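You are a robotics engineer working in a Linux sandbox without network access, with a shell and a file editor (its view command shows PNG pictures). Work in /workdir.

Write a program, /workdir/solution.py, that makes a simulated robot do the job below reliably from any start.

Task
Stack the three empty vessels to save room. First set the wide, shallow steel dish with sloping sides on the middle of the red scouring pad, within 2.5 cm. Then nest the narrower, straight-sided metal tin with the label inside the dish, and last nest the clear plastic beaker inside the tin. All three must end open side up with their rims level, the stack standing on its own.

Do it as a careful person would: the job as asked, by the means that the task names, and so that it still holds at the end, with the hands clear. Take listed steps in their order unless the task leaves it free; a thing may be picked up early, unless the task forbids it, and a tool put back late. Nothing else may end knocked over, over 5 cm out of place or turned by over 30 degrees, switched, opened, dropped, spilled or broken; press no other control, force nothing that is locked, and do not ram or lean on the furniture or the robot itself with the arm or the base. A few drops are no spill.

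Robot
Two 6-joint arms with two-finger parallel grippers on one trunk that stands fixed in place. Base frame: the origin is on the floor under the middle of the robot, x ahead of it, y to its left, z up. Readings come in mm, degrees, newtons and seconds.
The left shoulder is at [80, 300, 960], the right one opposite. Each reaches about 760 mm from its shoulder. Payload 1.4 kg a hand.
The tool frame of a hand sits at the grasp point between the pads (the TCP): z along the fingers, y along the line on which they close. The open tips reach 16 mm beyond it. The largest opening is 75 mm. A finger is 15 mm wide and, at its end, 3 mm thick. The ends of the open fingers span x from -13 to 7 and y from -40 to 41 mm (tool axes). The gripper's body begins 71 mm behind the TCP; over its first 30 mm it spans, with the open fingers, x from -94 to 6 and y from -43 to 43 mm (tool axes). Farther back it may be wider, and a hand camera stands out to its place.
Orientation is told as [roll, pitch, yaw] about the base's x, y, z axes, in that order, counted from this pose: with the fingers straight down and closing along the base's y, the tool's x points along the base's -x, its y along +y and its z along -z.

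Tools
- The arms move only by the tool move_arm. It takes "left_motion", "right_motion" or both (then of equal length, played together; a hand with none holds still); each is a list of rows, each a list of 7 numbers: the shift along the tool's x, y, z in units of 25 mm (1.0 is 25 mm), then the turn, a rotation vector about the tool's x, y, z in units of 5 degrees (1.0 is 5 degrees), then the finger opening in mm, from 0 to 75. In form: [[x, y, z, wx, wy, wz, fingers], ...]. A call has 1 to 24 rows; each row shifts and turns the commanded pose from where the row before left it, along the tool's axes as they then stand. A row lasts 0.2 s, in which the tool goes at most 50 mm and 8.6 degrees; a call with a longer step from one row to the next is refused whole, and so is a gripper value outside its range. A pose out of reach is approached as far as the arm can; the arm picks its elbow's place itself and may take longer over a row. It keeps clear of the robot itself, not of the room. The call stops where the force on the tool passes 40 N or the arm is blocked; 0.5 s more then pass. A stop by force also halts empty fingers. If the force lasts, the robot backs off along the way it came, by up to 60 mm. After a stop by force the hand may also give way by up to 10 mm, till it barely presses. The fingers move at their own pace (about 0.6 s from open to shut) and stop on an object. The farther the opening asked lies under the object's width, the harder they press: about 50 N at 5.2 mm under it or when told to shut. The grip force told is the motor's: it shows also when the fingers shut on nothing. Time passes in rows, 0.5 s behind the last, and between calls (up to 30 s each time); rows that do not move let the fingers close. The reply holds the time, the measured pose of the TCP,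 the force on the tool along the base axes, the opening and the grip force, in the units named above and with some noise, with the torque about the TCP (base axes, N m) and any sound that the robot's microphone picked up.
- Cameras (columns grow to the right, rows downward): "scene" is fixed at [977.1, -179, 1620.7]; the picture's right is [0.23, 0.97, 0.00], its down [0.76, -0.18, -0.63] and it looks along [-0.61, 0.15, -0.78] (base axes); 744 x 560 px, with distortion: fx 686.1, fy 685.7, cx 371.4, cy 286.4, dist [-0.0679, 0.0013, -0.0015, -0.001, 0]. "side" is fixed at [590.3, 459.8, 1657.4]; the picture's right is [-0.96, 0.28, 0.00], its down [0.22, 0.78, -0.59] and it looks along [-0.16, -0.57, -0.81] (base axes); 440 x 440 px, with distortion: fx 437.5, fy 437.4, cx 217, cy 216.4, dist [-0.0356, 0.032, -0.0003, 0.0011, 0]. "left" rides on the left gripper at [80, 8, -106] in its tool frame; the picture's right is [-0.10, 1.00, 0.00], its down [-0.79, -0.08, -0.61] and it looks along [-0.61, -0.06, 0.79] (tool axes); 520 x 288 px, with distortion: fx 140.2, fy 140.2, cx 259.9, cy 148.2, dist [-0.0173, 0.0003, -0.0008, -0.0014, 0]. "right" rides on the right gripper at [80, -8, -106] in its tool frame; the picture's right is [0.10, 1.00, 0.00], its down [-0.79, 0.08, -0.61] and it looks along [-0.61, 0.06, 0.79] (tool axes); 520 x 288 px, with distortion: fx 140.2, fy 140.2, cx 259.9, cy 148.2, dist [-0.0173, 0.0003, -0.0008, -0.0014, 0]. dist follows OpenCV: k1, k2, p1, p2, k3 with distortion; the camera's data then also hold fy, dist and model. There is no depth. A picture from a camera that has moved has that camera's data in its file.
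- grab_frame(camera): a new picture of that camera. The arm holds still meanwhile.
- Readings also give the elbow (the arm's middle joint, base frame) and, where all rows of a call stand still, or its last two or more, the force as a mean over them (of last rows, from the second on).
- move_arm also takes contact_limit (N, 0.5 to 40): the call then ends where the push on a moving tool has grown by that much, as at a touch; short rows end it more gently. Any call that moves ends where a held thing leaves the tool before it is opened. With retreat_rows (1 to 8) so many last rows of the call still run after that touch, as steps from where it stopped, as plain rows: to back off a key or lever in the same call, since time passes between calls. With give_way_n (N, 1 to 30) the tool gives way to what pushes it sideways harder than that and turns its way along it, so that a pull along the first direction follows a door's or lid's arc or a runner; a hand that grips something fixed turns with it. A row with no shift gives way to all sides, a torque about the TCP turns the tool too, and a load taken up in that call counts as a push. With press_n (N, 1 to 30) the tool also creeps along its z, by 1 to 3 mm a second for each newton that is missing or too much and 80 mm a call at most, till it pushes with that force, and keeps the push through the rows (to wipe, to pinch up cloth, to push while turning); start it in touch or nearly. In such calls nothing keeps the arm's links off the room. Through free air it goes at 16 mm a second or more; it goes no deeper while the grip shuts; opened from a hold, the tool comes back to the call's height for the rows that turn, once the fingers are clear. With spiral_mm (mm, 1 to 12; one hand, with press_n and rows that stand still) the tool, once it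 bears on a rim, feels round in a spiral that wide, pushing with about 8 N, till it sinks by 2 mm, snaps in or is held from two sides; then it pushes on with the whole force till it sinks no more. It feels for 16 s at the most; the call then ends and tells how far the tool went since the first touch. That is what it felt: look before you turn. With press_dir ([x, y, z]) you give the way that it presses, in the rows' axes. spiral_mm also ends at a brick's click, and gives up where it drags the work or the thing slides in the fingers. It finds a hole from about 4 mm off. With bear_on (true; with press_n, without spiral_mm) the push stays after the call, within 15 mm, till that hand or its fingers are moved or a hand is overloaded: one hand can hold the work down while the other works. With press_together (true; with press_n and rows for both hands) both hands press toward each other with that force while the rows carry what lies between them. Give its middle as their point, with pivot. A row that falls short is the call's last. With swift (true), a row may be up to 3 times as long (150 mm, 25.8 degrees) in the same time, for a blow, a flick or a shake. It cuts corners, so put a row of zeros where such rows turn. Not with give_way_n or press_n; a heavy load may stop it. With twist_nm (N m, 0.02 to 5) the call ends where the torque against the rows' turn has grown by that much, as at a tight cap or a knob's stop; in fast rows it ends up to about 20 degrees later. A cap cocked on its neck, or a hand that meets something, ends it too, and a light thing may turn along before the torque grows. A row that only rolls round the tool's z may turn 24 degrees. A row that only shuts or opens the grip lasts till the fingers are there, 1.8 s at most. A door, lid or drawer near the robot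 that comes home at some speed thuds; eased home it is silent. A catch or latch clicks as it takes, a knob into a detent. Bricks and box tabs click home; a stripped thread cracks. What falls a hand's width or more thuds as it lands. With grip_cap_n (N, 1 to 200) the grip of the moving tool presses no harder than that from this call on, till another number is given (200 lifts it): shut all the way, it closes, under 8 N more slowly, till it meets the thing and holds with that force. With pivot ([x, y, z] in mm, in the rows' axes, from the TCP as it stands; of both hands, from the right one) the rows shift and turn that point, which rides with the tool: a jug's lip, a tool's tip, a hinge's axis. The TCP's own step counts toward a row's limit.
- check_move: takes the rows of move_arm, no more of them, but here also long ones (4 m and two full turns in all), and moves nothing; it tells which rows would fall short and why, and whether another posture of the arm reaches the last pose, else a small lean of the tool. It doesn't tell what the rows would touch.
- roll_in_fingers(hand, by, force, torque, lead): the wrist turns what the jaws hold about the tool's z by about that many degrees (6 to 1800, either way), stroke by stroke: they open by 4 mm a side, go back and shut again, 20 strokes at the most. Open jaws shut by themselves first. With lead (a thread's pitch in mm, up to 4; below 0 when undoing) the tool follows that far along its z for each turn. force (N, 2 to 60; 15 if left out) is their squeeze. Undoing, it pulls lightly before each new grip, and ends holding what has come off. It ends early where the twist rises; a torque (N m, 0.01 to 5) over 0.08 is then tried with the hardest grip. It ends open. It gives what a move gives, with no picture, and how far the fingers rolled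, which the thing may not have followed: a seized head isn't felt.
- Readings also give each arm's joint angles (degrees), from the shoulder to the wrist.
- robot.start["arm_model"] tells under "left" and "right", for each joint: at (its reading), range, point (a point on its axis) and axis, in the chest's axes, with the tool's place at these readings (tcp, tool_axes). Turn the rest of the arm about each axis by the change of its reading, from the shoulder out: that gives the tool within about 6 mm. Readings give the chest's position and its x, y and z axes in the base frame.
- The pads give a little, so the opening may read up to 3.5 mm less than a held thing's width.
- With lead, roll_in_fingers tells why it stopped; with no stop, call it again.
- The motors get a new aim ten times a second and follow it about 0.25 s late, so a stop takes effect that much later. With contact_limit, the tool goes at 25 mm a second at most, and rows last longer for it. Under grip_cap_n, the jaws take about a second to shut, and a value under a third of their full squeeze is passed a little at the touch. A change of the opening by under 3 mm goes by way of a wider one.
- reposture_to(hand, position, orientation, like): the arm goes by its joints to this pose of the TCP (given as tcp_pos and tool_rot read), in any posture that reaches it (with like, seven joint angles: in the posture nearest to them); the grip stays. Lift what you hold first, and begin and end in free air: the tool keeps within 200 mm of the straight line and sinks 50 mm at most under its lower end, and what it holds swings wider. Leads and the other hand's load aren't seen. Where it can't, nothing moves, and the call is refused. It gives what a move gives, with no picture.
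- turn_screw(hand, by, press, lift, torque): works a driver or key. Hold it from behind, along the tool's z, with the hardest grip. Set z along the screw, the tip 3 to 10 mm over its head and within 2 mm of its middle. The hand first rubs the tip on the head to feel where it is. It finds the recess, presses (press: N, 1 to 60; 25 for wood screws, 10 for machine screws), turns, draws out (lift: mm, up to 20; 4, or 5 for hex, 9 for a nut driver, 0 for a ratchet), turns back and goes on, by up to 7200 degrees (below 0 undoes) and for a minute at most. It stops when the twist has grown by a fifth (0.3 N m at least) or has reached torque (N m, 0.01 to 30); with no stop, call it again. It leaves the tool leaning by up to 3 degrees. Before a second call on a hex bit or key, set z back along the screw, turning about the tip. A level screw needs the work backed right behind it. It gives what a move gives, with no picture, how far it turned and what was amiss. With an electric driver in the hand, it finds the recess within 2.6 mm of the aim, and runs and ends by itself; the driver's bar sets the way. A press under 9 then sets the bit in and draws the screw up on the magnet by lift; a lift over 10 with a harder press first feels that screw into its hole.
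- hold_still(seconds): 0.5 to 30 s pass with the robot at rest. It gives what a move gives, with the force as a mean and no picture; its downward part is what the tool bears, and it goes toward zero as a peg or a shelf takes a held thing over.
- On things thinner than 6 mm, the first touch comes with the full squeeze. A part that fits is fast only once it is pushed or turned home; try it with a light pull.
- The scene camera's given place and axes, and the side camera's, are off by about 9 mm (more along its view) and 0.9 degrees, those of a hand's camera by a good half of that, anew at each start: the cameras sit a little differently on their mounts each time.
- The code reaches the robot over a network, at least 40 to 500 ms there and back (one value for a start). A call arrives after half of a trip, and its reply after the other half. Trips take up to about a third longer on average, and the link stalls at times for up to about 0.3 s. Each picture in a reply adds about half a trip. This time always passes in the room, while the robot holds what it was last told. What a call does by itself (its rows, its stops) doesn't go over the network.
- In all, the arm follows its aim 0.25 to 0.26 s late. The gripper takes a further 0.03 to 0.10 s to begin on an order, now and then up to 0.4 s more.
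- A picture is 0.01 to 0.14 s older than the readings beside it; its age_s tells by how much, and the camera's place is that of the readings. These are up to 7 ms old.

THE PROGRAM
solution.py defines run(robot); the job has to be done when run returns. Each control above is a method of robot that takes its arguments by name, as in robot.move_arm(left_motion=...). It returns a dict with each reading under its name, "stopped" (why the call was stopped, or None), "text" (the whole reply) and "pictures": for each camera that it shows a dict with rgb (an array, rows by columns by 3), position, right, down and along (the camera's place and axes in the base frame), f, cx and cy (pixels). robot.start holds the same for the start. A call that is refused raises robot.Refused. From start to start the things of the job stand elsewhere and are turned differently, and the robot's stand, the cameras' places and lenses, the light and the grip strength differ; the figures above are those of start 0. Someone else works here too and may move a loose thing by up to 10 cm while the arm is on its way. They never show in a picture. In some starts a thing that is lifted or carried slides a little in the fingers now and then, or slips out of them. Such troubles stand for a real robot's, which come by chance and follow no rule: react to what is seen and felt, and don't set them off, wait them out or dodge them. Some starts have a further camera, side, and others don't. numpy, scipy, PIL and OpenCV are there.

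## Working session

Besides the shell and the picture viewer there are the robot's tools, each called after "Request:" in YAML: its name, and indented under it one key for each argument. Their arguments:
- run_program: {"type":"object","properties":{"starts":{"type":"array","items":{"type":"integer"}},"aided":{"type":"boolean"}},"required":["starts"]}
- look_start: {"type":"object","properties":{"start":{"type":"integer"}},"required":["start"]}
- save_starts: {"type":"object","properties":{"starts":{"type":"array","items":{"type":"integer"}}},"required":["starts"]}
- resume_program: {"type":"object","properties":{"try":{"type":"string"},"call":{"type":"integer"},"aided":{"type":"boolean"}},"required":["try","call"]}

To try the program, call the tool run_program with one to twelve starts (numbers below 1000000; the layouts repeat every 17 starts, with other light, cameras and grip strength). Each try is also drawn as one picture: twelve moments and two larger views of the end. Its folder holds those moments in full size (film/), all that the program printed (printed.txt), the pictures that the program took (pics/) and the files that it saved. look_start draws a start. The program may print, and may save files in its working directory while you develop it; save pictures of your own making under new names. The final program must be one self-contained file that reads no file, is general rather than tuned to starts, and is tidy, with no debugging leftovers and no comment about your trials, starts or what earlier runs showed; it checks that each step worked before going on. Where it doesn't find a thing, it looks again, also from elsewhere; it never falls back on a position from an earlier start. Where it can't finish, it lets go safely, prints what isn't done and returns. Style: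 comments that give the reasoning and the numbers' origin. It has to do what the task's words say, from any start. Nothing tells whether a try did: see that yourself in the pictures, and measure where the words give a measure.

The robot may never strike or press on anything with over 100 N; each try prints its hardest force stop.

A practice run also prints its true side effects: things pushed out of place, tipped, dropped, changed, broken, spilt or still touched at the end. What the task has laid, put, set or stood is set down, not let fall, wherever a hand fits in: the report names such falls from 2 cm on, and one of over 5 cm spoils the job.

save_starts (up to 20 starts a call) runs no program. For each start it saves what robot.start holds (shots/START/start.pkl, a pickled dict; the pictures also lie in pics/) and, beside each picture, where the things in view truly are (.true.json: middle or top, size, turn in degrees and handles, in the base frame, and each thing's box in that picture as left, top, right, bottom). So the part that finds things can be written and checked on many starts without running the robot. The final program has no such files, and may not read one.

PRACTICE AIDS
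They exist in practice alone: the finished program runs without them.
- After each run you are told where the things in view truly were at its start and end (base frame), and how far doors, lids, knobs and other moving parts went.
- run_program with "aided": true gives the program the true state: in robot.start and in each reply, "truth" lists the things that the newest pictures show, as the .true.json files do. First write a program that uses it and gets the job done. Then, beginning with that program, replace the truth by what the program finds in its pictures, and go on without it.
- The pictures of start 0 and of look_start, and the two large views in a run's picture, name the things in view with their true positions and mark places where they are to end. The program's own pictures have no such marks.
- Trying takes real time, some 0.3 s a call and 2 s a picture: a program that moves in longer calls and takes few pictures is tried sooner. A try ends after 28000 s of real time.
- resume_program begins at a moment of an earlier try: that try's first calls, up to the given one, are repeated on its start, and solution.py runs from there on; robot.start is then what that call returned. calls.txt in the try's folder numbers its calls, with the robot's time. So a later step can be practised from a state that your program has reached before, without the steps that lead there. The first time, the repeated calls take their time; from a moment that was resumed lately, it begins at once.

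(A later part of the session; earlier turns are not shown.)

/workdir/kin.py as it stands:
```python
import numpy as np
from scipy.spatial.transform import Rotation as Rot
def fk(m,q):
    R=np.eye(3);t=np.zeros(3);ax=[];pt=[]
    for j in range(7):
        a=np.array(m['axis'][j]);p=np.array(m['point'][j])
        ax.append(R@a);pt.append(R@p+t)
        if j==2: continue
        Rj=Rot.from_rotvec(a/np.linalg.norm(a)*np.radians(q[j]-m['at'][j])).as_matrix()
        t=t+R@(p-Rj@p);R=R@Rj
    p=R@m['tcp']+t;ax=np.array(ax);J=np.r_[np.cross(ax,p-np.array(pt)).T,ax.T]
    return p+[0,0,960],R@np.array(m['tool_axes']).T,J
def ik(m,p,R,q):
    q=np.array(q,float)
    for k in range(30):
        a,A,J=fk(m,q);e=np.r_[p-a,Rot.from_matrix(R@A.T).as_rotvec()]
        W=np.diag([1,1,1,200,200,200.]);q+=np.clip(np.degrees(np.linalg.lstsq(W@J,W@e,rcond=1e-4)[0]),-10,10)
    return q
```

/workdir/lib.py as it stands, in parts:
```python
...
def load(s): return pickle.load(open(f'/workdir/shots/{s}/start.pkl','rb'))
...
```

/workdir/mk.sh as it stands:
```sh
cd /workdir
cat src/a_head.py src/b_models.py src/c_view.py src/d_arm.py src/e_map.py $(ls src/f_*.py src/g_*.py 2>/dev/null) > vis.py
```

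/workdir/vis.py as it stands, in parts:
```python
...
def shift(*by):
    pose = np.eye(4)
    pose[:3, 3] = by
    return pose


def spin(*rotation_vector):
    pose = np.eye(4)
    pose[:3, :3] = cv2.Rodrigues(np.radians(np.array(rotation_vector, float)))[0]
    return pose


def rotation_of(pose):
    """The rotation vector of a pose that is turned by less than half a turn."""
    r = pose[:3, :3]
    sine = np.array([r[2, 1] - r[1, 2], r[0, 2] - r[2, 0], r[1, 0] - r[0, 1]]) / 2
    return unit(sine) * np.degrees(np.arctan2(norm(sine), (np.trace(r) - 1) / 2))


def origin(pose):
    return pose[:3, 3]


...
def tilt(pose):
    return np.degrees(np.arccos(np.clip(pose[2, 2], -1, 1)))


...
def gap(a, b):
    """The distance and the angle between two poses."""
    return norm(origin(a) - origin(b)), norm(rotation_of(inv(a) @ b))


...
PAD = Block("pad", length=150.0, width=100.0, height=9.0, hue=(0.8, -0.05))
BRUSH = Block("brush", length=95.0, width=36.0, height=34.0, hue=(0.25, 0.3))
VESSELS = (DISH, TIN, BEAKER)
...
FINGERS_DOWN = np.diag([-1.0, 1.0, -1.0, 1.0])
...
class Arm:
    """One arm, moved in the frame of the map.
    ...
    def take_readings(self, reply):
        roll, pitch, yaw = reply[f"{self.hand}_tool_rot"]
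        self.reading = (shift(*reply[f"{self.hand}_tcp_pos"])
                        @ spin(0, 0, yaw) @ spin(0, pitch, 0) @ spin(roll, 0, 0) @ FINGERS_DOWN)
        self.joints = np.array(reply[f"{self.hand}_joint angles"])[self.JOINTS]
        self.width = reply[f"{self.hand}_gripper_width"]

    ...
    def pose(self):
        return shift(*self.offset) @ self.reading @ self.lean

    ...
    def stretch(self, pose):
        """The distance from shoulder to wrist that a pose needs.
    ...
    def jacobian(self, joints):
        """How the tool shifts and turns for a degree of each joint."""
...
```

```bash
cd /workdir && df -h . | tail -1 && cat > src/z_dev.py <<'EOF'


# ============================ DEV HARNESS (not part of the solution)
import pickle as _pk, traceback as _tb
_LOG=[];_TXT=[];_ST={'truth':None,'pic':None,'t':0}
_NM={'dish':'weighing dish','tin':'scrap tin','beaker':'degreaser beaker','pad':'scouring pad','brush':'nail brush'}
def _say(*a): _TXT.append('%6.1f '%_ST['t']+' '.join(str(x) for x in a))
def _tr(name):
    t=_ST['truth'] or {};x=t.get(_NM[name])
    return '' if not x else '%s%s t%s'%(name,[int(v) for v in x['centre'][:2]]+[int(v) for v in x['foot_top_z']],x['tilt'])
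class _Rob:
    def __init__(s,r): s.r=r;s.start=r.start;s.Refused=r.Refused;s.note(r.start)
    def note(s,rep):
        if 'time_s' in rep: _ST['t']=rep['time_s']
        if rep.get('truth'):
            t=rep['truth'];_ST['truth']={**(_ST['truth'] or {}),**{x['name']:x for x in (t['things'] if isinstance(t,dict) else t)}}
    def move_arm(s,**k):
        rep=s.r.move_arm(**k);s.note(rep);_ST['rep']=rep
        _LOG.append(('move',k,{a:b for a,b in rep.items() if a not in('truth','pictures')},_ST['truth']))
        if rep['stopped']: _say('STOPPED',rep['stopped'])
        return rep
    def grab_frame(s,**k):
        rep=s.r.grab_frame(**k);s.note(rep);p=dict(rep['pictures'][k['camera']])
        p['rgb']=cv2.imencode('.png',p['rgb'])[1];_ST['pic']=len(_LOG)
        _LOG.append(('pic',k['camera'],p,_ST['truth']));return rep
def _names(d): return {m.name:p.copy() for m,p in d.items()}
def _wrap(cls,name,before=None,after=None):
    f=getattr(cls,name)
    def g(self,*a,**k):
        c=before(self,*a,**k) if before else None
        r=f(self,*a,**k)
        if after: after(c,r,self,*a,**k)
        return r
    setattr(cls,name,g)
_fits=[]
_wrap(View,'fit',after=lambda c,r,v,m,*a,**k:_fits.append(r))
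def _best(): return max(_fits,key=lambda x:x[1]) if _fits else (np.eye(4),0)
def _b_sight(j,arm,view,model,first,*a,**k):
    _fits.clear();_LOG.append(('sight',_ST['pic'],arm.hand,model.name,first,view.pose.copy(),arm.pose,arm.mount.copy(),arm.width,_names(j.things),arm.load and arm.load.name,arm.held,_ST['truth']))
    return arm.pose
def _a_sight(c,r,j,arm,view,model,first,*a,**k):
    p,s=_best();d=inv(c)@arm.pose
    x=''
    if arm.load:
        l=arm.pose@arm.held;x='| load rel %s tilt %s | %s'%((origin(l)-origin(j.things[model])).round(1),np.degrees(l[:2,2]).round(1),_tr(arm.load.name))
    _say(' sight',model.name,'%.2f'%s,'n%d'%len(_fits),'moved' if r else '','corr',(origin(arm.pose)-origin(c)).round(1),rotation_of(d).round(1),'off',arm.offset.round(),rotation_of(arm.lean).round(1),x,_tr(model.name))
_wrap(Job,'sight',_b_sight,_a_sight)
def _b_load(j,arm,view):
    _fits.clear();_LOG.append(('load',_ST['pic'],arm.hand,arm.load.name,arm.held.copy(),arm.pose,arm.mount.copy(),arm.width,_ST['truth']));return arm.held
def _a_load(c,r,j,arm,view):
    p,s=_best();d=p@inv(c);_say(' load %.2f'%s,'w',arm.width,'d',origin(d).round(1),rotation_of(d).round(1),_tr(arm.load.name))
_wrap(Job,'check_load',_b_load,_a_load)
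def _a_survey(c,r,j,*a,**k):
    _LOG.append(('survey',c,_names(j.things),_ST['truth']))
    _say('survey',' '.join('%s%s t%.1f'%(m.name,origin(p).round().astype(int).tolist(),tilt(p)) for m,p in j.things.items()))
    _say('  true',' '.join(_tr(m.name) for m in (PAD,*VESSELS,BRUSH)))
_wrap(Job,'survey',lambda j,*a,**k:_names(j.things),_a_survey)
_wrap(Arm,'calibrate',lambda a:_fits.clear(),lambda c,r,a:_say('mount',a.hand,'%.2f'%_best()[1],origin(_best()[0]).round(1)))
_wrap(Job,'plan',after=lambda c,r,j,v,s:_say('plan',v.name,r[0].hand,r[1].side,r[1].pitch,None if r[2] is None else origin(r[2]).round()))
def _a_settle(c,r,arm,goal,*a,**k): _say('  settle n%d'%(len(_LOG)-c),(origin(arm.pose)-origin(goal)).round(1),'%.1f'%gap(arm.pose,goal)[1],'st%.0f'%arm.stretch(arm.pose))
_wrap(Arm,'settle',lambda *a,**k:len(_LOG),_a_settle)
def _a_follow(c,r,arm,path,*a,**k):
    if _ST.get('down') is not None: _say('   down',(origin(arm.pose)-origin(_ST['down'])).round(1),'want %.1f got %.1f'%(c[2,3]-path[-1][2,3],c[2,3]-arm.pose[2,3]),'F',_ST['rep'][arm.hand+'_contact_force'],_tr(_ST['dn']))
    elif len(path)>1: _say('  went',arm.hand,(origin(arm.pose)-origin(path[-1])).round(1),'%.1f'%gap(arm.pose,path[-1])[1])
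_wrap(Arm,'follow',lambda arm,*a,**k:arm.pose,_a_follow)
def _b_down(j,arm,goal): _ST['down']=goal@inv(arm.held);_ST['dn']=arm.load.name
_wrap(Job,'set_down',_b_down)
def _a_fing(c,r,arm,o):
    _ST['down']=None;_say('  fingers',o,'->',arm.width,'moved',(origin(arm.pose)-origin(c)).round(1),' '.join(_tr(m.name) for m in VESSELS))
_wrap(Arm,'set_fingers',lambda arm,o:arm.pose,_a_fing)
_print=print
def print(*a): _say('##',*a);_print(*a)
_run=run
def run(robot):
    _LOG.append(('start',{a:b for a,b in robot.start.items() if a!='pictures'},{c:{a:b for a,b in p.items() if a!='rgb'} for c,p in robot.start['pictures'].items()}))
    try: _run(_Rob(robot))
    except Exception: _say(_tb.format_exc());raise
    finally:
        _pk.dump(_LOG,open('log.pkl','wb'));open('dev.txt','w').write('\n'.join(_TXT)+'\n')
EOF
cat > dev.sh <<'EOF'
cd /workdir; sh mk.sh; cat vis.py src/z_dev.py > solution.py; python -c "import solution"
EOF
sh dev.sh
```

```text
/dev/vda        252G  1.7G   80G   3% /
```

Request:
run_program:
  starts: [0]
  aided: true

```text
start 0: the program ran to its end; ended at 258 s after 134 calls; force stops 0; side effects: none; picture: runs/006_start0/film.png
truly, at the start (base frame, mm): weighing dish middle [501.0, -82.0, 820.0], turned 2.0 degrees; scouring pad middle [564.0, 78.0, 805.0], turned -170.0 degrees; scrap tin middle [558.0, -290.0, 828.0], turned -41.0 degrees; degreaser beaker middle [570.0, 225.0, 843.0], turned -91.0 degrees; nail brush middle [639.0, 370.0, 817.0], turned -90.0 degrees; jaws drawer middle [652.0, 235.0, 687.0], slid to 0.0 (shut 0.0, open 420.0); green start button middle [736.0, -385.0, 850.0], slid to -0.0 (shut 0.0, open 4.0); black stop button middle [736.0, -435.0, 850.0], slid to -0.0 (shut 0.0, open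 4.0); blue count clear button middle [736.0, -485.0, 850.0], slid to -0.0 (shut 0.0, open 4.0); cell light switch middle [732.0, -556.0, 852.0], turned to 90.0 degrees (shut 0.0, open 90.0); collets drawer middle [652.0, 235.0, 557.0], slid to 0.0 (shut 0.0, open 420.0); console emergency stop middle [719.0, -600.0, 935.0], slid to 0.0 (shut 0.0, open 8.0)
truly, at the end (base frame, mm): weighing dish middle [572.0, 80.0, 829.0], turned 58.0 degrees; scouring pad middle [564.0, 78.0, 804.0], turned -170.0 degrees; scrap tin middle [572.0, 80.0, 853.0], turned 0.0 degrees; degreaser beaker middle [581.0, 75.0, 872.0], turned -106.0 degrees; nail brush middle [639.0, 370.0, 817.0], turned -90.0 degrees; green start button middle [736.0, -385.0, 850.0], slid to -0.0 (shut 0.0, open 4.0)
truly, parts that move: jaws drawer slides from 0 (shut) to 420 (open) mm: 0 at the start, 0 to 0 on the way, 0 at the end; green start button slides from 0 (shut) to 4 (open) mm: -0 at the start, -0 to -0 on the way, -0 at the end; black stop button slides from 0 (shut) to 4 (open) mm: -0 at the start, -0 to -0 on the way, -0 at the end; blue count clear button slides from 0 (shut) to 4 (open) mm: -0 at the start, -0 to -0 on the way, -0 at the end; cell light switch turns from 0 (shut) to 90 (open) degrees: 90 at the start, 90 to 90 on the way, 90 at the end; collets drawer slides from 0 (shut) to 420 (open) mm: 0 at the start, 0 to 0 on the way, 0 at the end; console emergency stop slides from 0 (shut) to 8 (open) mm: 0 at the start, 0 to 0 on the way, 0 at the end; main switch turns from 0 (shut) to 90 (open) degrees: 90 at the start, 90 to 90 on the way, 90 at the end
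The left hand puts the dish on the pad.
The right hand puts the tin on the dish.
The left hand puts the beaker on the tin.
Trouble: the left hand does not get at the beaker.
The left hand puts the beaker on the tin.
The three vessels are stacked on the pad.
```

```bash
cd /workdir && cut -c1-230 runs/006_start0/dev.txt
```

```text
   2.3   went left [-8.8 -0.7  1.3] 0.1
   2.3 mount left 0.83 [  4.9   1.9 -10.7]
   8.2   went left [-0.1  0.8 -0.1] 0.3
  10.5   went right [15.5  1.5 -3.3] 5.8
  10.5 mount right 0.83 [-2.3 -1.8 -3.3]
  16.7   went right [-23.5  -1.6  23.4] 6.2
  16.7 survey pad[566, 85, 809] t0.5 dish[502, -77, 840] t0.6 tin[559, -287, 855] t0.7 beaker[574, 233, 885] t0.3 brush[648, 368, 834] t0.0
  16.7   true pad[564, 78, 800, 809] t0 dish[501, -82, 800, 841] t0 tin[558, -290, 800, 855] t0 beaker[570, 225, 800, 885] t0 brush[639, 370, 800, 834] t0
  16.7 plan dish left -1 40 None
  16.7 ## The left hand puts the dish on the pad.
  43.0   went left [-1.2  1.2 -0.1] 0.1
  43.0  sight dish 0.56 n3  corr [-1.4 -2.3  0.6] [-1.7 -1.9  0.8] off [-1. -2.  1.] [-1.7 -1.9  0.8]  dish[501, -82, 800, 841] t0
  45.8   settle n1 [ 0.2 -2.2  1.7] 0.5 st466
  45.8  sight dish 0.51 n6 moved corr [0.3 0.2 2.9] [ 0.5  0.1 -0.4] off [-1. -2.  4.] [-1.2 -1.8  0.4]  dish[514, -159, 800, 841] t0
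  50.3   went left [-0.2 -1.  -1.8] 0.5
  50.3  sight dish 0.61 n3  corr [ 0.9 -0.1 -0.5] [-0.9  0.   0.8] off [-0. -2.  3.] [-2.1 -1.8  1.2]  dish[514, -159, 800, 841] t0
  54.1   settle n2 [ 0.9 -0.4  0.4] 0.4 st495
  54.1  sight dish 0.62 n3  corr [2.5 0.6 0.9] [ 0.2  0.2 -0.1] off [ 2. -2.  4.] [-1.9 -1.5  1.1]  dish[514, -159, 800, 841] t0
  58.7   settle n4 [ 1.3 -1.4  5.4] 0.5 st492
  63.6   settle n4 [-1.6  0.4 -2.6] 0.4 st484
  65.1   fingers 0 -> 4.8 moved [-0.4  0.3 -0.5] dish[514, -159, 800, 843] t1 tin[558, -290, 800, 855] t0 beaker[570, 225, 800, 885] t0
  66.5  load 0.79 w 4.8 d [-2.8 -0.9 -1.4] [-0.1 -0.5  0.9] dish[513, -159, 827, 869] t1
  73.9   went left [-3.8 -1.3 -1.1] 0.7
  73.9  load 0.68 w 4.8 d [-0.1 -0.4 -3.5] [-0.4 -2.2 -0.9] dish[559, 80, 835, 877] t1
  73.9  sight pad 0.85 n3  corr [-6.   2.8  3.2] [ 0.8 -0.1 -0.7] off [-4.  1.  7.] [-1.1 -1.6  0.4] | load rel [-12.    2.7  72.1] tilt [-1.1  2.5] | dish[559, 80, 835, 877] t1 pad[564, 78, 800, 809] t0
  79.1   settle n4 [ 0.8  1.1 -1.5] 0.2 st441
  79.1  load 0.71 w 4.8 d [0.5 0.5 3.9] [0.2 2.4 1.1] dish[572, 80, 811, 856] t2
  79.1  sight pad 0.81 n3  corr [ 0.4  0.4 -0.6] [-0.  0.  0.] off [-3.  2.  7.] [-1.1 -1.6  0.4] | load rel [ 4.6  1.9 47. ] tilt [ 2.  -1.7] | dish[572, 80, 811, 856] t2 pad[564, 78, 800, 809] t0
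  83.8   settle n4 [-0.1 -0.7  1.2] 0.3 st430
  83.8  load 0.70 w 4.8 d [0.1 0.  0.4] [-0.   0.1  0.1] dish[569, 79, 819, 862] t1
  83.8  sight pad 0.83 n3  corr [0.4 2.  0.8] [ 0.  0. -0.] off [-3.  4.  7.] [-1.  -1.6  0.4] | load rel [ 1.1  1.7 53.4] tilt [-0.1 -0.2] | dish[569, 79, 819, 862] t1 pad[564, 78, 800, 809] t0
  85.5    down [ 1.2 -0.3 11. ] want 6.7 got 1.7 F [-0.3, 0.3, 1.5] dish[570, 79, 817, 859] t1
  86.6    down [0.4 0.4 3.9] want 5.0 got 7.1 F [-0.2, -0.1, 0.0] dish[569, 79, 810, 852] t1
  87.6    down [ 1.5 -0.6  2.9] want 4.0 got 1.0 F [-4.5, 3.0, 2.7] dish[570, 78, 809, 852] t1
  88.7    down [ 2.6 -0.8  2.4] want 4.0 got 0.5 F [0.5, 0.6, 2.8] dish[571, 78, 808, 852] t2
  91.2   fingers 24.8 -> 24.6 moved [-0.6  0.6 -0.3] dish[572, 78, 809, 850] t0 tin[558, -290, 800, 855] t0 beaker[570, 225, 800, 885] t0
 102.5   went left [-0.3 -0.1  4.2] 0.5
 102.5 survey pad[566, 86, 809] t0.5 dish[575, 84, 850] t0.5 tin[558, -286, 855] t0.6 beaker[574, 234, 885] t0.3 brush[648, 368, 834] t0.0
 102.5   true pad[564, 78, 800, 809] t0 dish[572, 78, 809, 850] t0 tin[558, -290, 800, 855] t0 beaker[570, 225, 800, 885] t0 brush[639, 370, 800, 834] t0
 102.5 plan tin right 1 55 None
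 102.5 ## The right hand puts the tin on the dish.
 118.6   went right [-1.9 -0.9 -5. ] 1.0
 118.6  sight tin 0.77 n3  corr [ -0.3  -1.8 -16.7] [-0.8  4.7  1. ] off [ -0.  -2. -17.] [-0.8  4.7  1. ]  tin[558, -290, 800, 855] t0
 123.5   settle n3 [1.6 0.5 2.5] 0.2 st317
 123.5  sight tin 0.68 n3  corr [ 1.3  2.1 -3. ] [ 0.2  0.1 -0.2] off [  1.   0. -20.] [-0.6  4.8  0.7]  tin[558, -290, 800, 855] t0
 125.0   settle n1 [ 0.6  0.6 -0.7] 0.2 st312
 126.5   settle n1 [-0.8 -0.7 -0.9] 0.3 st303
 128.1   fingers 0 -> 5.4 moved [0.5 0.1 0.3] dish[572, 78, 809, 850] t0 tin[565, -286, 800, 857] t1 beaker[570, 225, 800, 885] t0
 129.6  load 0.62 w 5.1 d [-0.8  1.2  3.4] [-1.  -2.4 -0.7] tin[562, -287, 823, 879] t0
 138.2   went right [ 0.1 -1.6 -0.8] 0.5
 138.2  load 0.52 w 5.1 d [0.1 0.6 0.8] [ 0.3 -0.5 -0.8] tin[579, 70, 874, 934] t2
 138.2  sight dish 0.59 n3  corr [ 9.3 -6.3 -3.3] [ 0.7  0.5 -0.9] off [ 10.  -6. -23.] [ 0.   5.3 -0.2] | load rel [ 7.7 -6.6 82.2] tilt [-1.4  2. ] | tin[579, 70, 874, 934] t2 dish[572, 78, 809, 850] t0
 143.7   settle n4 [2.1 1.3 7.7] 0.8 st462
 143.7  load 0.50 w 5.1 d [-0.1 -0.4 -0.6] [-0.3  0.1  0.8] tin[571, 79, 868, 927] t2
 143.7  sight dish 0.50 n3  corr [ 1.5  0.3 -1.1] [-0.2  0.3  0.2] off [ 12.  -6. -24.] [-0.2  5.6  0. ] | load rel [ 1.7  0.4 74.4] tilt [ 0.3 -1. ] | tin[571, 79, 868, 927] t2 dish[572, 78, 809, 850] t0
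 145.6    down [ 0.3 -0.6 30.5] want 12.0 got 15.5 F [0.4, 0.0, 0.9] tin[568, 76, 854, 912] t2
 147.1    down [ 0.1  0.7 17.3] want 12.0 got 13.2 F [1.2, -0.2, 1.4] tin[568, 77, 841, 899] t2
 148.4    down [ 1.9 -0.2  9.9] want 11.3 got 7.4 F [-0.1, 0.1, 1.8] tin[569, 78, 835, 891] t1
 149.4    down [2.5 0.2 5.8] want 4.0 got 4.1 F [0.6, 1.1, 1.2] tin[570, 78, 831, 887] t1
 150.5    down [2.2 0.1 2.5] want 4.0 got 3.3 F [0.0, 0.1, 1.6] tin[570, 78, 827, 884] t1
 151.6    down [ 2.5 -0.   0.1] want 4.0 got 2.4 F [0.5, 0.3, 1.8] tin[570, 78, 825, 881] t1
 152.7    down [ 2.5  0.7 -0.8] want 4.0 got 0.9 F [1.4, 1.4, 2.0] tin[571, 79, 824, 881] t1
 153.7    down [ 3.4  1.1 -1.5] want 4.0 got 0.7 F [-2.7, -1.6, 1.8] tin[571, 79, 824, 880] t1
 156.3   fingers 25.1 -> 25.2 moved [ 0.3 -0.9 -0.4] dish[571, 80, 809, 850] t0 tin[571, 80, 825, 881] t1 beaker[570, 225, 800, 885] t0
 170.6   went right [-0.5  1.2  4.3] 0.5
 170.6 survey pad[566, 87, 809] t0.1 dish[574, 88, 850] t1.4 tin[569, 87, 864] t0.6 beaker[574, 234, 885] t0.3 brush[648, 368, 834] t0.0
 170.6   true pad[564, 78, 800, 809] t0 dish[571, 80, 809, 850] t0 tin[571, 80, 825, 881] t1 beaker[570, 225, 800, 885] t0 brush[639, 370, 800, 834] t0
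 170.6 plan beaker left 0 40 None
 170.6 ## The left hand puts the beaker on the tin.
 184.5   went left [-1.  -1.  -2.7] 0.5
 184.5  sight beaker 0.48 n3  corr [ 4.9  3.5 -1.3] [-0.1 -0.1  0.1] off [2. 7. 6.] [-1.1 -1.7  0.5]  beaker[570, 225, 800, 885] t0
 187.4   settle n1 [0.2 0.4 0.6] 0.4 st417
 187.4  sight beaker 0.46 n6 moved corr [-0.1  0.1 -4.7] [ 0.2 -0.2 -0.1] off [2. 7. 1.] [-1.  -1.9  0.3]  beaker[570, 225, 800, 885] t0
 190.0   fingers 75 -> 75.0 moved [ 0.7 -0.9  1.4] dish[571, 80, 809, 850] t0 tin[571, 80, 825, 881] t1 beaker[570, 225, 800, 885] t0
 191.9 ## Trouble: the left hand does not get at the beaker.
 198.8   went left [-1.2  0.1 -0.2] 0.5
 198.8 survey pad[566, 87, 809] t0.1 dish[575, 87, 850] t0.8 tin[567, 86, 864] t4.5 beaker[574, 234, 885] t0.3 brush[648, 368, 834] t0.0
 198.8   true pad[564, 78, 800, 809] t0 dish[571, 80, 809, 850] t0 tin[571, 80, 825, 881] t1 beaker[570, 225, 800, 885] t0 brush[639, 370, 800, 834] t0
 198.8 plan beaker left 0 45 None
 198.8 ## The left hand puts the beaker on the tin.
 214.3   went left [-0.1  0.7 -0.2] 0.5
 214.3  sight beaker 0.49 n3  corr [-0.9  0.7  5.5] [ 0.  0. -0.] off [1. 8. 7.] [-0.9 -1.9  0.3]  beaker[570, 225, 800, 885] t0
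 217.3   settle n1 [-1.2 -1.3  1.2] 0.2 st397
 217.3  sight beaker 0.46 n3  corr [-2.6  1.3 -1.4] [-0.2 -1.8  0.2] off [-2.  9.  5.] [-1.1 -3.6  0.5]  beaker[570, 225, 800, 885] t0
 220.8   settle n3 [0.2 0.6 0.4] 0.3 st404
 223.6   settle n2 [ 0.7  0.4 -1.2] 0.3 st393
 225.1   fingers 0 -> 58.8 moved [0.3 0.1 0. ] dish[571, 80, 809, 850] t0 tin[571, 80, 825, 881] t1 beaker[570, 224, 800, 885] t0
 226.5  load 0.46 w 58.8 d [1.5 0.4 1. ] [ 0.2 -1.  -0.2] beaker[570, 224, 828, 914] t0
 231.0   went left [-0.2  0.2  2.2] 0.4
 231.0  load 0.56 w 58.8 d [ 0.3  0.  -4.2] [-0.1 -0.4  0.1] beaker[565, 78, 896, 982] t1
 231.0  sight tin 0.57 n3  corr [ -6.   -0.2 -12.5] [ 0.9  2.6 -0.8] off [-8.  9. -7.] [-0.2 -1.  -0.3] | load rel [ -8.7   1.8 106. ] tilt [2.1 0.1] | beaker[565, 78, 896, 982] t1 tin[571, 80, 825, 881] t1
 234.1   settle n2 [ 0.5  0.7 -0.2] 0.4 st462
 234.1  load 0.57 w 58.8 d [ 0.1 -0.1 -0.3] [-0.  -0.1 -0. ] beaker[575, 76, 885, 973] t2
 234.1  sight tin 0.57 n3  corr [-0.3 -2.7 -1.8] [-0.7  0.9  0.6] off [-8.  6. -9.] [-0.9 -0.1  0.3] | load rel [ 0.2 -1.8 94.4] tilt [ 0.3 -1.5] | beaker[575, 76, 885, 973] t2 tin[571, 80, 825, 881] t1
 236.0    down [-1.1 -0.1 48.1] want 12.0 got 14.3 F [0.2, -0.5, 0.7] beaker[573, 77, 870, 957] t2
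 237.5    down [ 0.1 -0.  37.8] want 12.0 got 10.3 F [0.6, -0.8, 1.1] beaker[574, 77, 860, 948] t2
 238.9    down [ 1.4 -0.  28.3] want 12.0 got 9.5 F [-0.2, 0.0, 1.1] beaker[576, 77, 851, 938] t2
 240.4    down [ 1.4 -0.3 16. ] want 12.0 got 12.3 F [-0.5, -0.1, 1.8] beaker[576, 77, 838, 926] t2
 241.7    down [ 2.  -0.8  6.5] want 10.0 got 9.5 F [1.3, -0.4, 2.4] beaker[577, 76, 829, 917] t2
 242.8    down [ 3.4 -1.   6.2] want 4.0 got 0.3 F [0.8, -0.4, 3.5] beaker[578, 76, 828, 917] t3
 243.8    down [ 4.6 -1.4  5.4] want 4.0 got 0.8 F [0.1, 0.3, 3.3] beaker[580, 75, 828, 916] t3
 246.4   fingers 72 -> 71.7 moved [-1.   0.4 -0.9] dish[572, 80, 809, 850] t0 tin[572, 80, 825, 881] t0 beaker[581, 75, 829, 915] t0
 257.0   went left [-0.2 -0.8  2.2] 0.4
 257.0 survey pad[566, 86, 809] t0.1 dish[574, 87, 850] t1.5 tin[574, 86, 878] t0.9 beaker[582, 83, 910] t2.3 brush[648, 368, 834] t0.0
 257.0   true pad[564, 78, 800, 809] t0 dish[572, 80, 809, 850] t0 tin[572, 80, 825, 881] t0 beaker[581, 75, 829, 915] t0 brush[639, 370, 800, 834] t0
 257.0 ## The three vessels are stacked on the pad.
```

View /workdir/runs/006_start0/film.png

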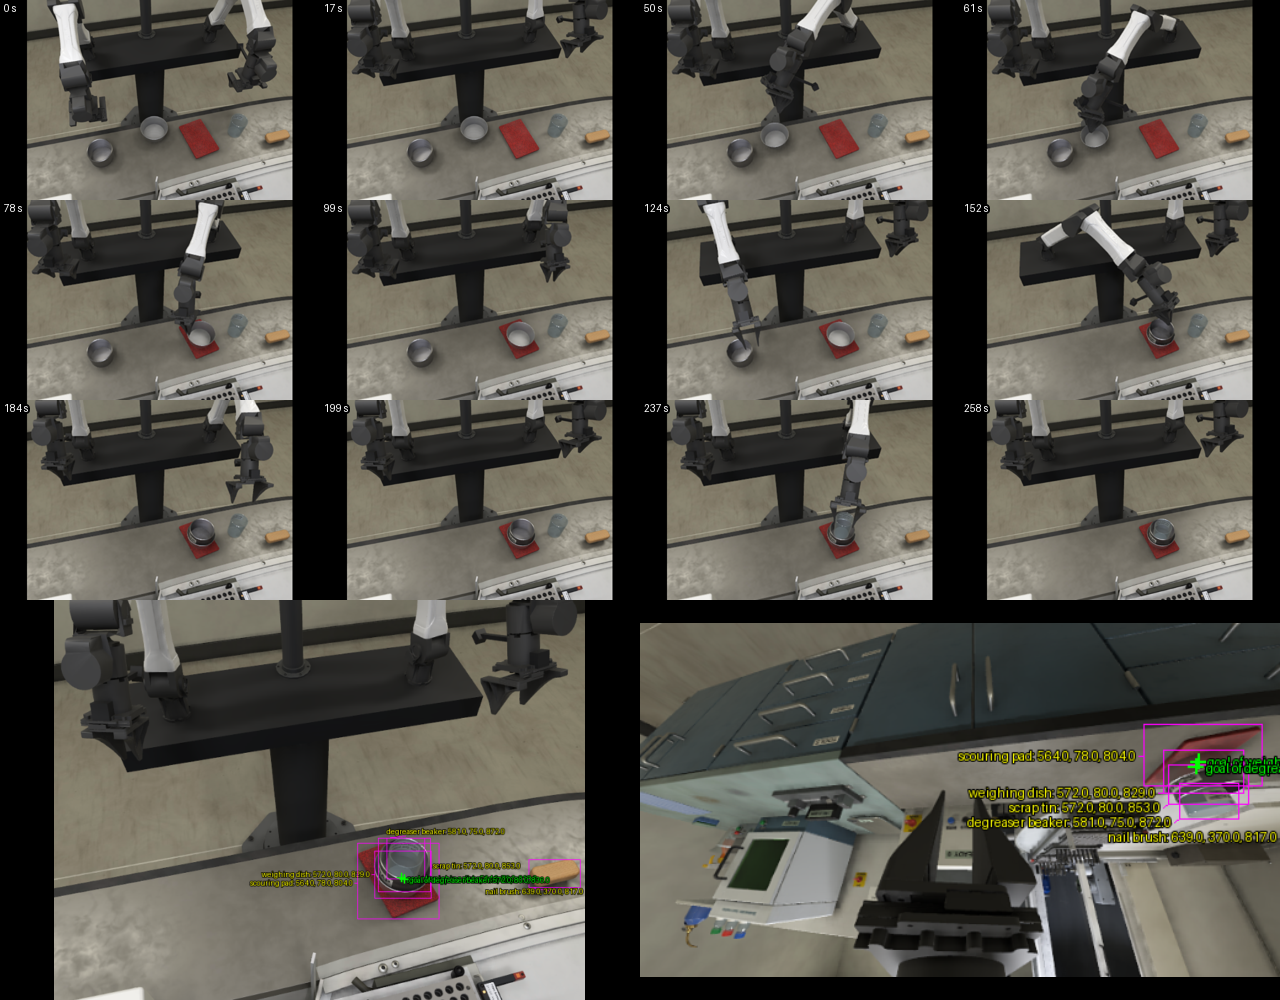

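```bash
cd /workdir && cat > t_set.py <<'EOF'
import pickle,sys,numpy as np
from vis import *
np.set_printoptions(suppress=True,linewidth=200,precision=2)
L=pickle.load(open(sys.argv[1]+'/log.pkl','rb'))
st=L[0][1];st['pictures']=L[0][2]
class R: start=st
arms={h:Arm(R,h) for h in('left','right')}
t0,t1=float(sys.argv[2]),float(sys.argv[3])
prev={h:(arms[h].reading,arms[h].joints) for h in arms}
for e in L:
    if e[0]=='move':
        h=list(e[1])[0].split('_')[0];a=arms[h];a.take_readings(e[2]);T=np.eye(4)
        for r in e[1][h+'_motion']: T=T@shift(*np.array(r[:3])*25)@spin(*np.array(r[3:6])*5)
        P,q=prev[h];C=P@T
        dq=np.linalg.solve(a.jacobian(q),np.r_[origin(C)-origin(P),rotation_of(C@inv(P))])
        if t0<e[2]['time_s']<t1: print(e[2]['time_s'],len(e[1][h+'_motion']),'cmd',dq,'got',a.joints-q,'xyz',(origin(a.reading)-origin(P)).round(1))
        prev[h]=(a.reading,a.joints)
EOF
python t_set.py runs/006_start0 50 64; echo; python t_set.py runs/006_start0 74 90;echo; python t_set.py runs/006_start0 138 154; cat runs/006_start0/calls.txt | sed -n 20,24p | cut -c1-300
```

```text
50.3 13 cmd [ -1.72 -12.45  11.08  -6.03 -20.6  -28.66] got [ -2.4  -5.4  -0.1   5.1 -21.6 -27.9] xyz [-16.9 -10.2  42.3]
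53.0 8 cmd [  1.52  14.54 -12.12  -0.96  -0.4    1.88] got [  1.1  15.2 -17.8   2.7  -0.9   1. ] xyz [ 19.  -41.4 -43. ]
54.1 2 cmd [-0.43  0.41  0.34 -0.97  0.6   0.23] got [-0.2  0.6 -0.4 -0.3  0.1  0.4] xyz [ 2.9  0.6 -3.4]
55.5 2 cmd [ 0.8  -2.43  4.96 -3.33  0.47  0.11] got [ 0.4 -0.5  4.2 -3.1  0.5  0.2] xyz [ -6.1   1.3 -16. ]
56.6 2 cmd [-0.4  -0.31 -1.63 -0.06 -0.38 -0.66] got [-0.1 -0.1 -1.5  0.  -0.2 -0.3] xyz [ 5.4 -4.4 11.3]
57.6 2 cmd [ 0.09 -0.38  2.42 -0.09  0.36  0.5 ] got [ 0.  -0.6  2.3 -0.6  0.1  0.3] xyz [-4.5  4.9 -8.2]
58.7 2 cmd [ 0.1   1.61 -2.23  1.02 -0.02 -0.66] got [ 0.1  0.4 -2.3  1.2  0.2 -0.4] xyz [ 3.1 -3.4  9. ]
60.4 5 cmd [-0.23  0.61  7.87 -7.66 -0.57  0.64] got [-0.1  0.6  6.9 -7.1 -0.2  0.2] xyz [ -2.6   3.9 -35.8]
61.5 2 cmd [ 0.38  0.82 -2.83  1.51  0.05 -0.24] got [ 0.2  1.4 -2.8  1.4 -0.1  0. ] xyz [ 1.1 -4.8 -0.2]
62.5 2 cmd [-0.43 -1.97  2.19 -1.07  0.35 -0.19] got [-0.3 -0.1  0.7 -0.5  0.1 -0.1] xyz [ 1.5  2.8 -1.8]
63.6 2 cmd [ 0.42 -0.51  0.52 -0.2   0.02  0.47] got [ 0.3 -0.4  0.8 -0.2  0.   0.2] xyz [-2.9 -0.1 -0.2]

75.9 4 cmd [ 0.04  6.99 -6.56  1.88  1.3  -1.33] got [-0.1  5.6 -6.1  1.9  1.4 -0.5] xyz [ 14.   -3.5 -17.5]
77.0 2 cmd [-0.08  0.27  1.38  0.19 -0.38 -0.4 ] got [-0.1  0.5 -0.1  0.8 -0.1 -0.4] xyz [-2.6  2.8 -4.6]
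78.0 2 cmd [ 0.36 -1.25  0.54 -1.39  0.38  0.11] got [ 0.2 -0.1  0.1 -0.6  0.   0. ] xyz [ 0.7 -2.3  0.6]
79.1 2 cmd [-0.43 -0.43  0.18 -0.01 -0.22 -0.18] got [-0.3 -0.1  0.6 -0.5  0.  -0.1] xyz [ 0.8  2.6 -1.7]
80.6 2 cmd [ 0.68 -2.78  4.59 -4.19  0.29  1.36] got [ 0.3 -2.3  4.3 -3.9  0.1  0.7] xyz [-4.4 -1.   3.3]
81.7 2 cmd [-0.   -0.27  0.21 -0.41 -0.27  0.11] got [0.2 0.  0.  0.  0.  0.4] xyz [-0.9 -1.8 -0.1]
82.7 2 cmd [-0.47 -0.28  0.23 -0.41 -0.08 -0.73] got [-0.3 -0.5  0.2 -0.6  0.  -0.2] xyz [3.2 1.4 4.2]
83.8 2 cmd [ 0.42  1.04  0.1   0.75  0.06 -0.08] got [ 0.2  0.   0.1  0.1  0.  -0.3] xyz [-1.7 -1.  -1. ]
85.5 3 cmd [ 0.22  1.11  0.42 -1.62  0.43  1.02] got [ 0.1  0.3  0.5 -1.2  0.1  0.4] xyz [ 0.7 -1.6 -2.6]
86.6 2 cmd [-0.    0.46  0.42 -0.88 -0.   -0.  ] got [ 0.1  0.6  0.5 -0.8  0.   0. ] xyz [-0.8  0.7 -7.1]
87.6 2 cmd [-0.    0.38  0.31 -0.69 -0.   -0.  ] got [ 0.   0.2  0.1 -0.5  0.1  0. ] xyz [ 1.1 -1.  -1. ]
88.7 2 cmd [-0.    0.38  0.3  -0.68 -0.   -0.  ] got [ 0.   0.1  0.  -0.5  0.1  0. ] xyz [ 1.1 -0.2 -0.5]
89.8 2 cmd [-0.02 -0.56 -0.59  1.15 -0.01 -0.01] got [0. 0. 0. 0. 0. 0.] xyz [ 0.  -0.1  0.3]

138.2 10 cmd [  7.37  10.53 -17.84   7.51  -0.96  -0.55] got [  6.6  13.2 -23.3  10.4  -1.6  -1.2] xyz [-1.5 93.1  4.7]
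140.3 3 cmd [ 0.67 -0.02  4.34 -3.95 -0.28  3.1 ] got [ 0.7  0.3  2.4 -2.4 -0.2  2.6] xyz [ -7.6   7.1 -14.3]
141.3 2 cmd [ 0.1  -2.2   1.41 -1.05 -0.    0.04] got [ 0.  -0.1  1.7 -1.1 -0.3  0.1] xyz [-3.4 -1.3 -8.3]
142.6 3 cmd [ 0.04 -0.58 -1.77  0.84  0.48 -0.51] got [ 0.  -0.9 -0.5 -0.1  0.2  0. ] xyz [ 2.4  1.3 14.1]
143.7 2 cmd [ 0.07  1.59  0.08  0.19  0.06 -0.05] got [ 0.1  0.1 -0.9  0.5  0.2 -0.2] xyz [1.3 1.2 3.9]
145.6 4 cmd [ 0.26  0.27  3.16 -2.54  0.53 -0.78] got [ 0.3  0.2  2.4 -1.9  0.7 -0.4] xyz [ -3.1  -1.7 -14.6]
147.1 4 cmd [ 0.06  0.48  2.16 -2.95 -0.42 -0.38] got [ 0.1  0.8  2.1 -3.  -0.1 -0.3] xyz [ -0.2   1.3 -13.2]
148.4 3 cmd [-0.37  0.58  1.62 -2.2  -0.15 -0.06] got [-0.2  0.4  1.3 -2.4 -0.1 -0.3] xyz [ 1.8 -0.9 -7.4]
149.4 2 cmd [ 0.    0.29  0.42 -0.71  0.    0.  ] got [ 0.   0.4  0.3 -0.6  0.   0. ] xyz [ 0.6  0.4 -4.1]
150.5 2 cmd [ 0.    0.3   0.4  -0.71  0.    0.  ] got [ 0.   0.2  0.6 -0.9  0.   0. ] xyz [-0.3 -0.1 -3.3]
151.6 2 cmd [ 0.    0.31  0.39 -0.7   0.    0.  ] got [ 0.   0.2  0.2 -0.6  0.   0. ] xyz [ 0.3 -0.1 -2.4]
152.7 2 cmd [ 0.    0.32  0.38 -0.69  0.    0.  ] got [ 0.   0.   0.4 -0.7  0.   0. ] xyz [ 0.   0.7 -0.9]
153.7 2 cmd [ 0.    0.32  0.37 -0.69  0.    0.  ] got [ 0.   0.1  0.2 -0.7  0.   0. ] xyz [ 0.9  0.4 -0.7]
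20 54.2 s grab_frame
21 55.5 s move_arm
22 56.6 s move_arm
23 57.6 s move_arm
24 58.7 s move_arm
```

```bash
cd /workdir && cat > t_lag.py <<'EOF'
import pickle,sys,numpy as np
from vis import *
import kin
np.set_printoptions(suppress=True,linewidth=200,precision=2,floatmode='fixed',sign=' ')
def series(run):
    L=pickle.load(open(run+'/log.pkl','rb'))
    st=L[0][1];st['pictures']=L[0][2]
    class R: start=st
    arms={h:Arm(R,h) for h in('left','right')};J=Arm.JOINTS
    C={h:shift(400,300*arms[h].outward,885)@FINGERS_DOWN for h in arms}
    C={h:arms[h].reading.copy() for h in arms}
    out={h:[] for h in arms}
    for e in L:
        if e[0]=='move':
            h=list(e[1])[0].split('_')[0];a=arms[h];q0=a.joints;a.take_readings(e[2])
            for r in e[1][h+'_motion']: C[h]=C[h]@shift(*np.array(r[:3])*25)@spin(*np.array(r[3:6])*5)
            m=st['arm_model'][h];qm=np.array(e[2][h+'_joint angles'])
            q=kin.ik(m,origin(C[h]),C[h][:3,:3],qm);q2=kin.ik(m,origin(a.reading),a.reading[:3,:3],qm)
            out[h].append((e[2]['time_s'],len(e[1][h+'_motion']),q2[J],q[J]))
    return out
if __name__=='__main__':
    o=series(sys.argv[1])[sys.argv[2]]
    for a,b in zip(o,o[1:]):
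        if float(sys.argv[3])<b[0]<float(sys.argv[4]): print('%6.1f %2d'%b[:2],'moved',b[2]-a[2],'lag',b[3]-b[2])
EOF
python t_lag.py runs/006_start0 left 40 93;echo; python t_lag.py runs/006_start0 right 115 160
```

```text
  43.0 24 moved [ 19.65  34.04 -34.82  -6.46   1.46 -14.27] lag [ 0.22  0.92 -0.96  0.35  0.01 -0.32]
  45.8  8 moved [ -2.55  15.02 -15.39   1.79  -2.76  -1.06] lag [-0.22  0.88 -0.90  0.61 -0.28 -0.08]
  50.3 13 moved [ -2.32  -5.32  -0.15   5.04 -21.63 -27.74] lag [-0.32 -0.81 -0.70  0.55 -0.67 -0.42]
  53.0  8 moved [  1.08  15.15 -17.79   2.76  -0.88   0.89] lag [ 0.08  0.92 -0.80  0.23 -0.22  0.51]
  54.1  2 moved [-0.23  0.62 -0.39 -0.29  0.14  0.48] lag [-0.12  0.73 -0.10 -0.43  0.25  0.26]
  55.5  2 moved [ 0.45 -0.54  4.33 -3.13  0.43  0.12] lag [ 0.24 -0.96  0.15 -0.44  0.30  0.23]
  56.6  2 moved [-0.11 -0.10 -1.55 -0.06 -0.13 -0.28] lag [-0.04 -1.12 -0.01 -0.42  0.04 -0.14]
  57.6  2 moved [-0.00 -0.51  2.22 -0.47  0.06  0.30] lag [ 0.05 -0.87  0.01  0.02  0.33  0.07]
  58.7  2 moved [ 0.10  0.39 -2.44  1.33  0.29 -0.40] lag [ 0.04  0.39  0.13 -0.23  0.03 -0.18]
  60.4  5 moved [-0.16  0.49  7.15 -7.37 -0.30  0.21] lag [-0.04  1.45 -0.86  0.26 -0.25  0.23]
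  61.5  2 moved [ 0.20  1.46 -2.79  1.38 -0.08 -0.01] lag [ 0.12  0.89 -1.06  0.47 -0.13 -0.01]
  62.5  2 moved [-0.25 -0.07  0.47 -0.23  0.07 -0.12] lag [-0.06 -0.98  0.60 -0.34  0.15 -0.08]
  63.6  2 moved [ 0.21 -0.42  0.77 -0.21  0.07  0.19] lag [ 0.15 -1.06  0.32 -0.32  0.10  0.20]
  65.1  3 moved [-0.01  0.07 -0.10  0.21 -0.06  0.01] lag [ 0.16 -1.13  0.42 -0.53  0.17  0.19]
  66.5  4 moved [ 0.06 -1.46 -3.63  5.39 -0.06  0.02] lag [ 0.10 -1.12 -0.95  0.01  0.23  0.17]
  72.5 24 moved [-14.65 -17.51  30.20 -12.20  19.63  25.91] lag [-0.19 -1.16  0.04 -0.44  0.52  0.26]
  73.9  4 moved [-1.48 -0.66  0.72 -0.16  1.52  1.81] lag [-0.20 -0.84 -0.34  0.13  0.57  0.59]
  75.9  4 moved [-0.03  5.62 -6.13  1.91  1.29 -0.53] lag [-0.17  0.79 -1.55  0.63  0.56 -0.18]
  77.0  2 moved [-0.12  0.42 -0.16  0.96 -0.14 -0.42] lag [-0.14  0.68 -0.05 -0.13  0.34 -0.16]
  78.0  2 moved [ 0.19 -0.08  0.26 -0.76  0.10  0.11] lag [ 0.04 -0.45  0.19 -0.77  0.61 -0.18]
  79.1  2 moved [-0.26 -0.00  0.44 -0.47  0.01 -0.14] lag [-0.13 -0.88 -0.06 -0.31  0.38 -0.22]
  80.6  2 moved [ 0.29 -2.40  4.35 -3.88  0.06  0.69] lag [ 0.28 -1.15  0.01 -0.57  0.67  0.43]
  81.7  2 moved [ 0.17  0.01 -0.01  0.00 -0.02  0.39] lag [ 0.11 -1.43  0.25 -0.99  0.42  0.14]
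  82.7  2 moved [-0.29 -0.43  0.15 -0.57 -0.03 -0.20] lag [-0.07 -1.28  0.33 -0.84  0.35 -0.38]
  83.8  2 moved [ 0.21  0.02  0.12  0.10  0.04 -0.25] lag [ 0.13 -0.19  0.23 -0.16  0.38 -0.21]
  85.5  3 moved [ 0.11  0.19  0.54 -1.25  0.11  0.36] lag [ 0.23  0.75  0.06 -0.51  0.69  0.44]
  86.6  2 moved [-0.01  0.59  0.54 -0.84  0.01 -0.03] lag [ 0.24  0.63 -0.10 -0.54  0.68  0.47]
  87.6  2 moved [ 0.06  0.23 -0.01 -0.51  0.12  0.06] lag [ 0.18  0.79  0.20 -0.70  0.56  0.40]
  88.7  2 moved [-0.02  0.09  0.11 -0.51  0.07 -0.00] lag [ 0.20  1.10  0.37 -0.86  0.49  0.41]
  89.8  2 moved [ 0.01 -0.02 -0.05  0.06  0.01  0.01] lag [ 0.18  0.54 -0.16  0.22  0.48  0.39]
  91.2  3 moved [ 0.05 -0.01  0.02  0.18  0.24  0.03] lag [ 0.13  0.55 -0.18  0.04  0.24  0.36]

 117.1 24 moved [ 20.87  15.31  16.21 -63.38  -1.26   1.21] lag [ 0.23  0.49  0.34 -0.37 -0.18 -0.20]
 118.6  4 moved [ 1.06  3.09  0.28 -5.67 -0.38 -0.76] lag [ 0.21  0.47  0.32 -0.85 -0.11 -0.19]
 121.4  8 moved [  0.78  12.46  -7.70 -11.70   1.57  -0.44] lag [ 0.13  0.54 -0.26 -0.24  0.05 -0.40]
 122.5  2 moved [-0.09 -0.07  1.44  0.41 -0.36 -0.41] lag [-0.11 -0.38  0.18  0.56 -0.02 -0.19]
 123.5  2 moved [ 0.15 -0.08 -1.15  0.54  0.45  0.30] lag [ 0.06 -0.71 -0.49  0.22  0.05  0.16]
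 125.0  2 moved [-0.50  0.57  1.52 -2.17 -0.92  0.05] lag [-0.19  0.63  0.48 -0.19 -0.06  0.08]
 126.5  4 moved [-0.15  4.08  2.42 -6.21 -0.11 -0.14] lag [ 0.07  0.68  0.32 -0.26  0.55 -0.32]
 128.1  3 moved [ 0.07  0.05  0.04 -0.29  0.19 -0.06] lag [-0.00  0.63  0.28  0.03  0.36 -0.26]
 129.6  4 moved [ 0.11 -3.72 -2.43  7.15  0.34 -0.08] lag [-0.09 -1.09 -0.70 -0.14  0.03 -0.18]
 135.5 24 moved [ 27.37  12.35 -32.30  20.93   2.52   1.58] lag [ 0.26  0.46 -1.16  0.03  0.09 -0.38]
 138.2 10 moved [  6.65  13.08 -23.24  10.39  -1.59  -1.22] lag [ 0.21  0.47 -1.05 -0.09  0.11 -0.17]
 140.3  3 moved [ 0.70  0.47  2.18 -2.27 -0.18  2.63] lag [ 0.17  0.18  0.80 -1.69  0.00  0.29]
 141.3  2 moved [ 0.06 -0.21  1.93 -1.23 -0.18  0.11] lag [ 0.21 -1.80  0.28 -1.52  0.19  0.21]
 142.6  3 moved [-0.03 -0.89 -0.61  0.00  0.11 -0.04] lag [ 0.27 -1.50 -0.85 -0.71  0.55 -0.28]
 143.7  2 moved [ 0.07  0.13 -0.91  0.49  0.21 -0.14] lag [ 0.25  0.10 -0.11 -0.88  0.40 -0.18]
 145.6  4 moved [ 0.28  0.22  2.48 -1.98  0.69 -0.41] lag [ 0.23  0.34  0.26 -1.33  0.24 -0.55]
 147.1  4 moved [ 0.13  0.76  1.96 -3.02  0.02 -0.32] lag [ 0.15  0.21  0.22 -1.15 -0.22 -0.61]
 148.4  3 moved [-0.21  0.40  1.39 -2.31 -0.22 -0.28] lag [-0.02  0.49  0.26 -0.97 -0.15 -0.39]
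 149.4  2 moved [-0.01  0.46  0.14 -0.60 -0.01 -0.01] lag [-0.01  0.34  0.51 -1.06 -0.14 -0.38]
 150.5  2 moved [ 0.01  0.12  0.64 -0.86  0.01  0.01] lag [-0.02  0.54  0.24 -0.89 -0.16 -0.39]
 151.6  2 moved [-0.02  0.17  0.34 -0.61 -0.00 -0.07] lag [-0.01  0.69  0.26 -0.97 -0.16 -0.32]
 152.7  2 moved [ 0.06  0.01  0.51 -0.91  0.06  0.02] lag [-0.07  1.02  0.10 -0.74 -0.21 -0.34]
 153.7  2 moved [-0.03  0.19 -0.03 -0.36 -0.03 -0.02] lag [-0.03  1.17  0.46 -1.05 -0.19 -0.32]
 154.8  2 moved [ 0.05 -0.14  0.17 -0.13 -0.04 -0.03] lag [-0.08  0.45 -0.16  0.39 -0.14 -0.29]
 156.3  3 moved [-0.05 -0.01  0.05  0.06  0.09 -0.13] lag [-0.03  0.46 -0.20  0.33 -0.23 -0.17]
 158.2  6 moved [-0.08 -2.26 -5.94  7.79 -0.05 -0.10] lag [ 0.03 -1.04 -0.44  0.60 -0.20 -0.07]
```

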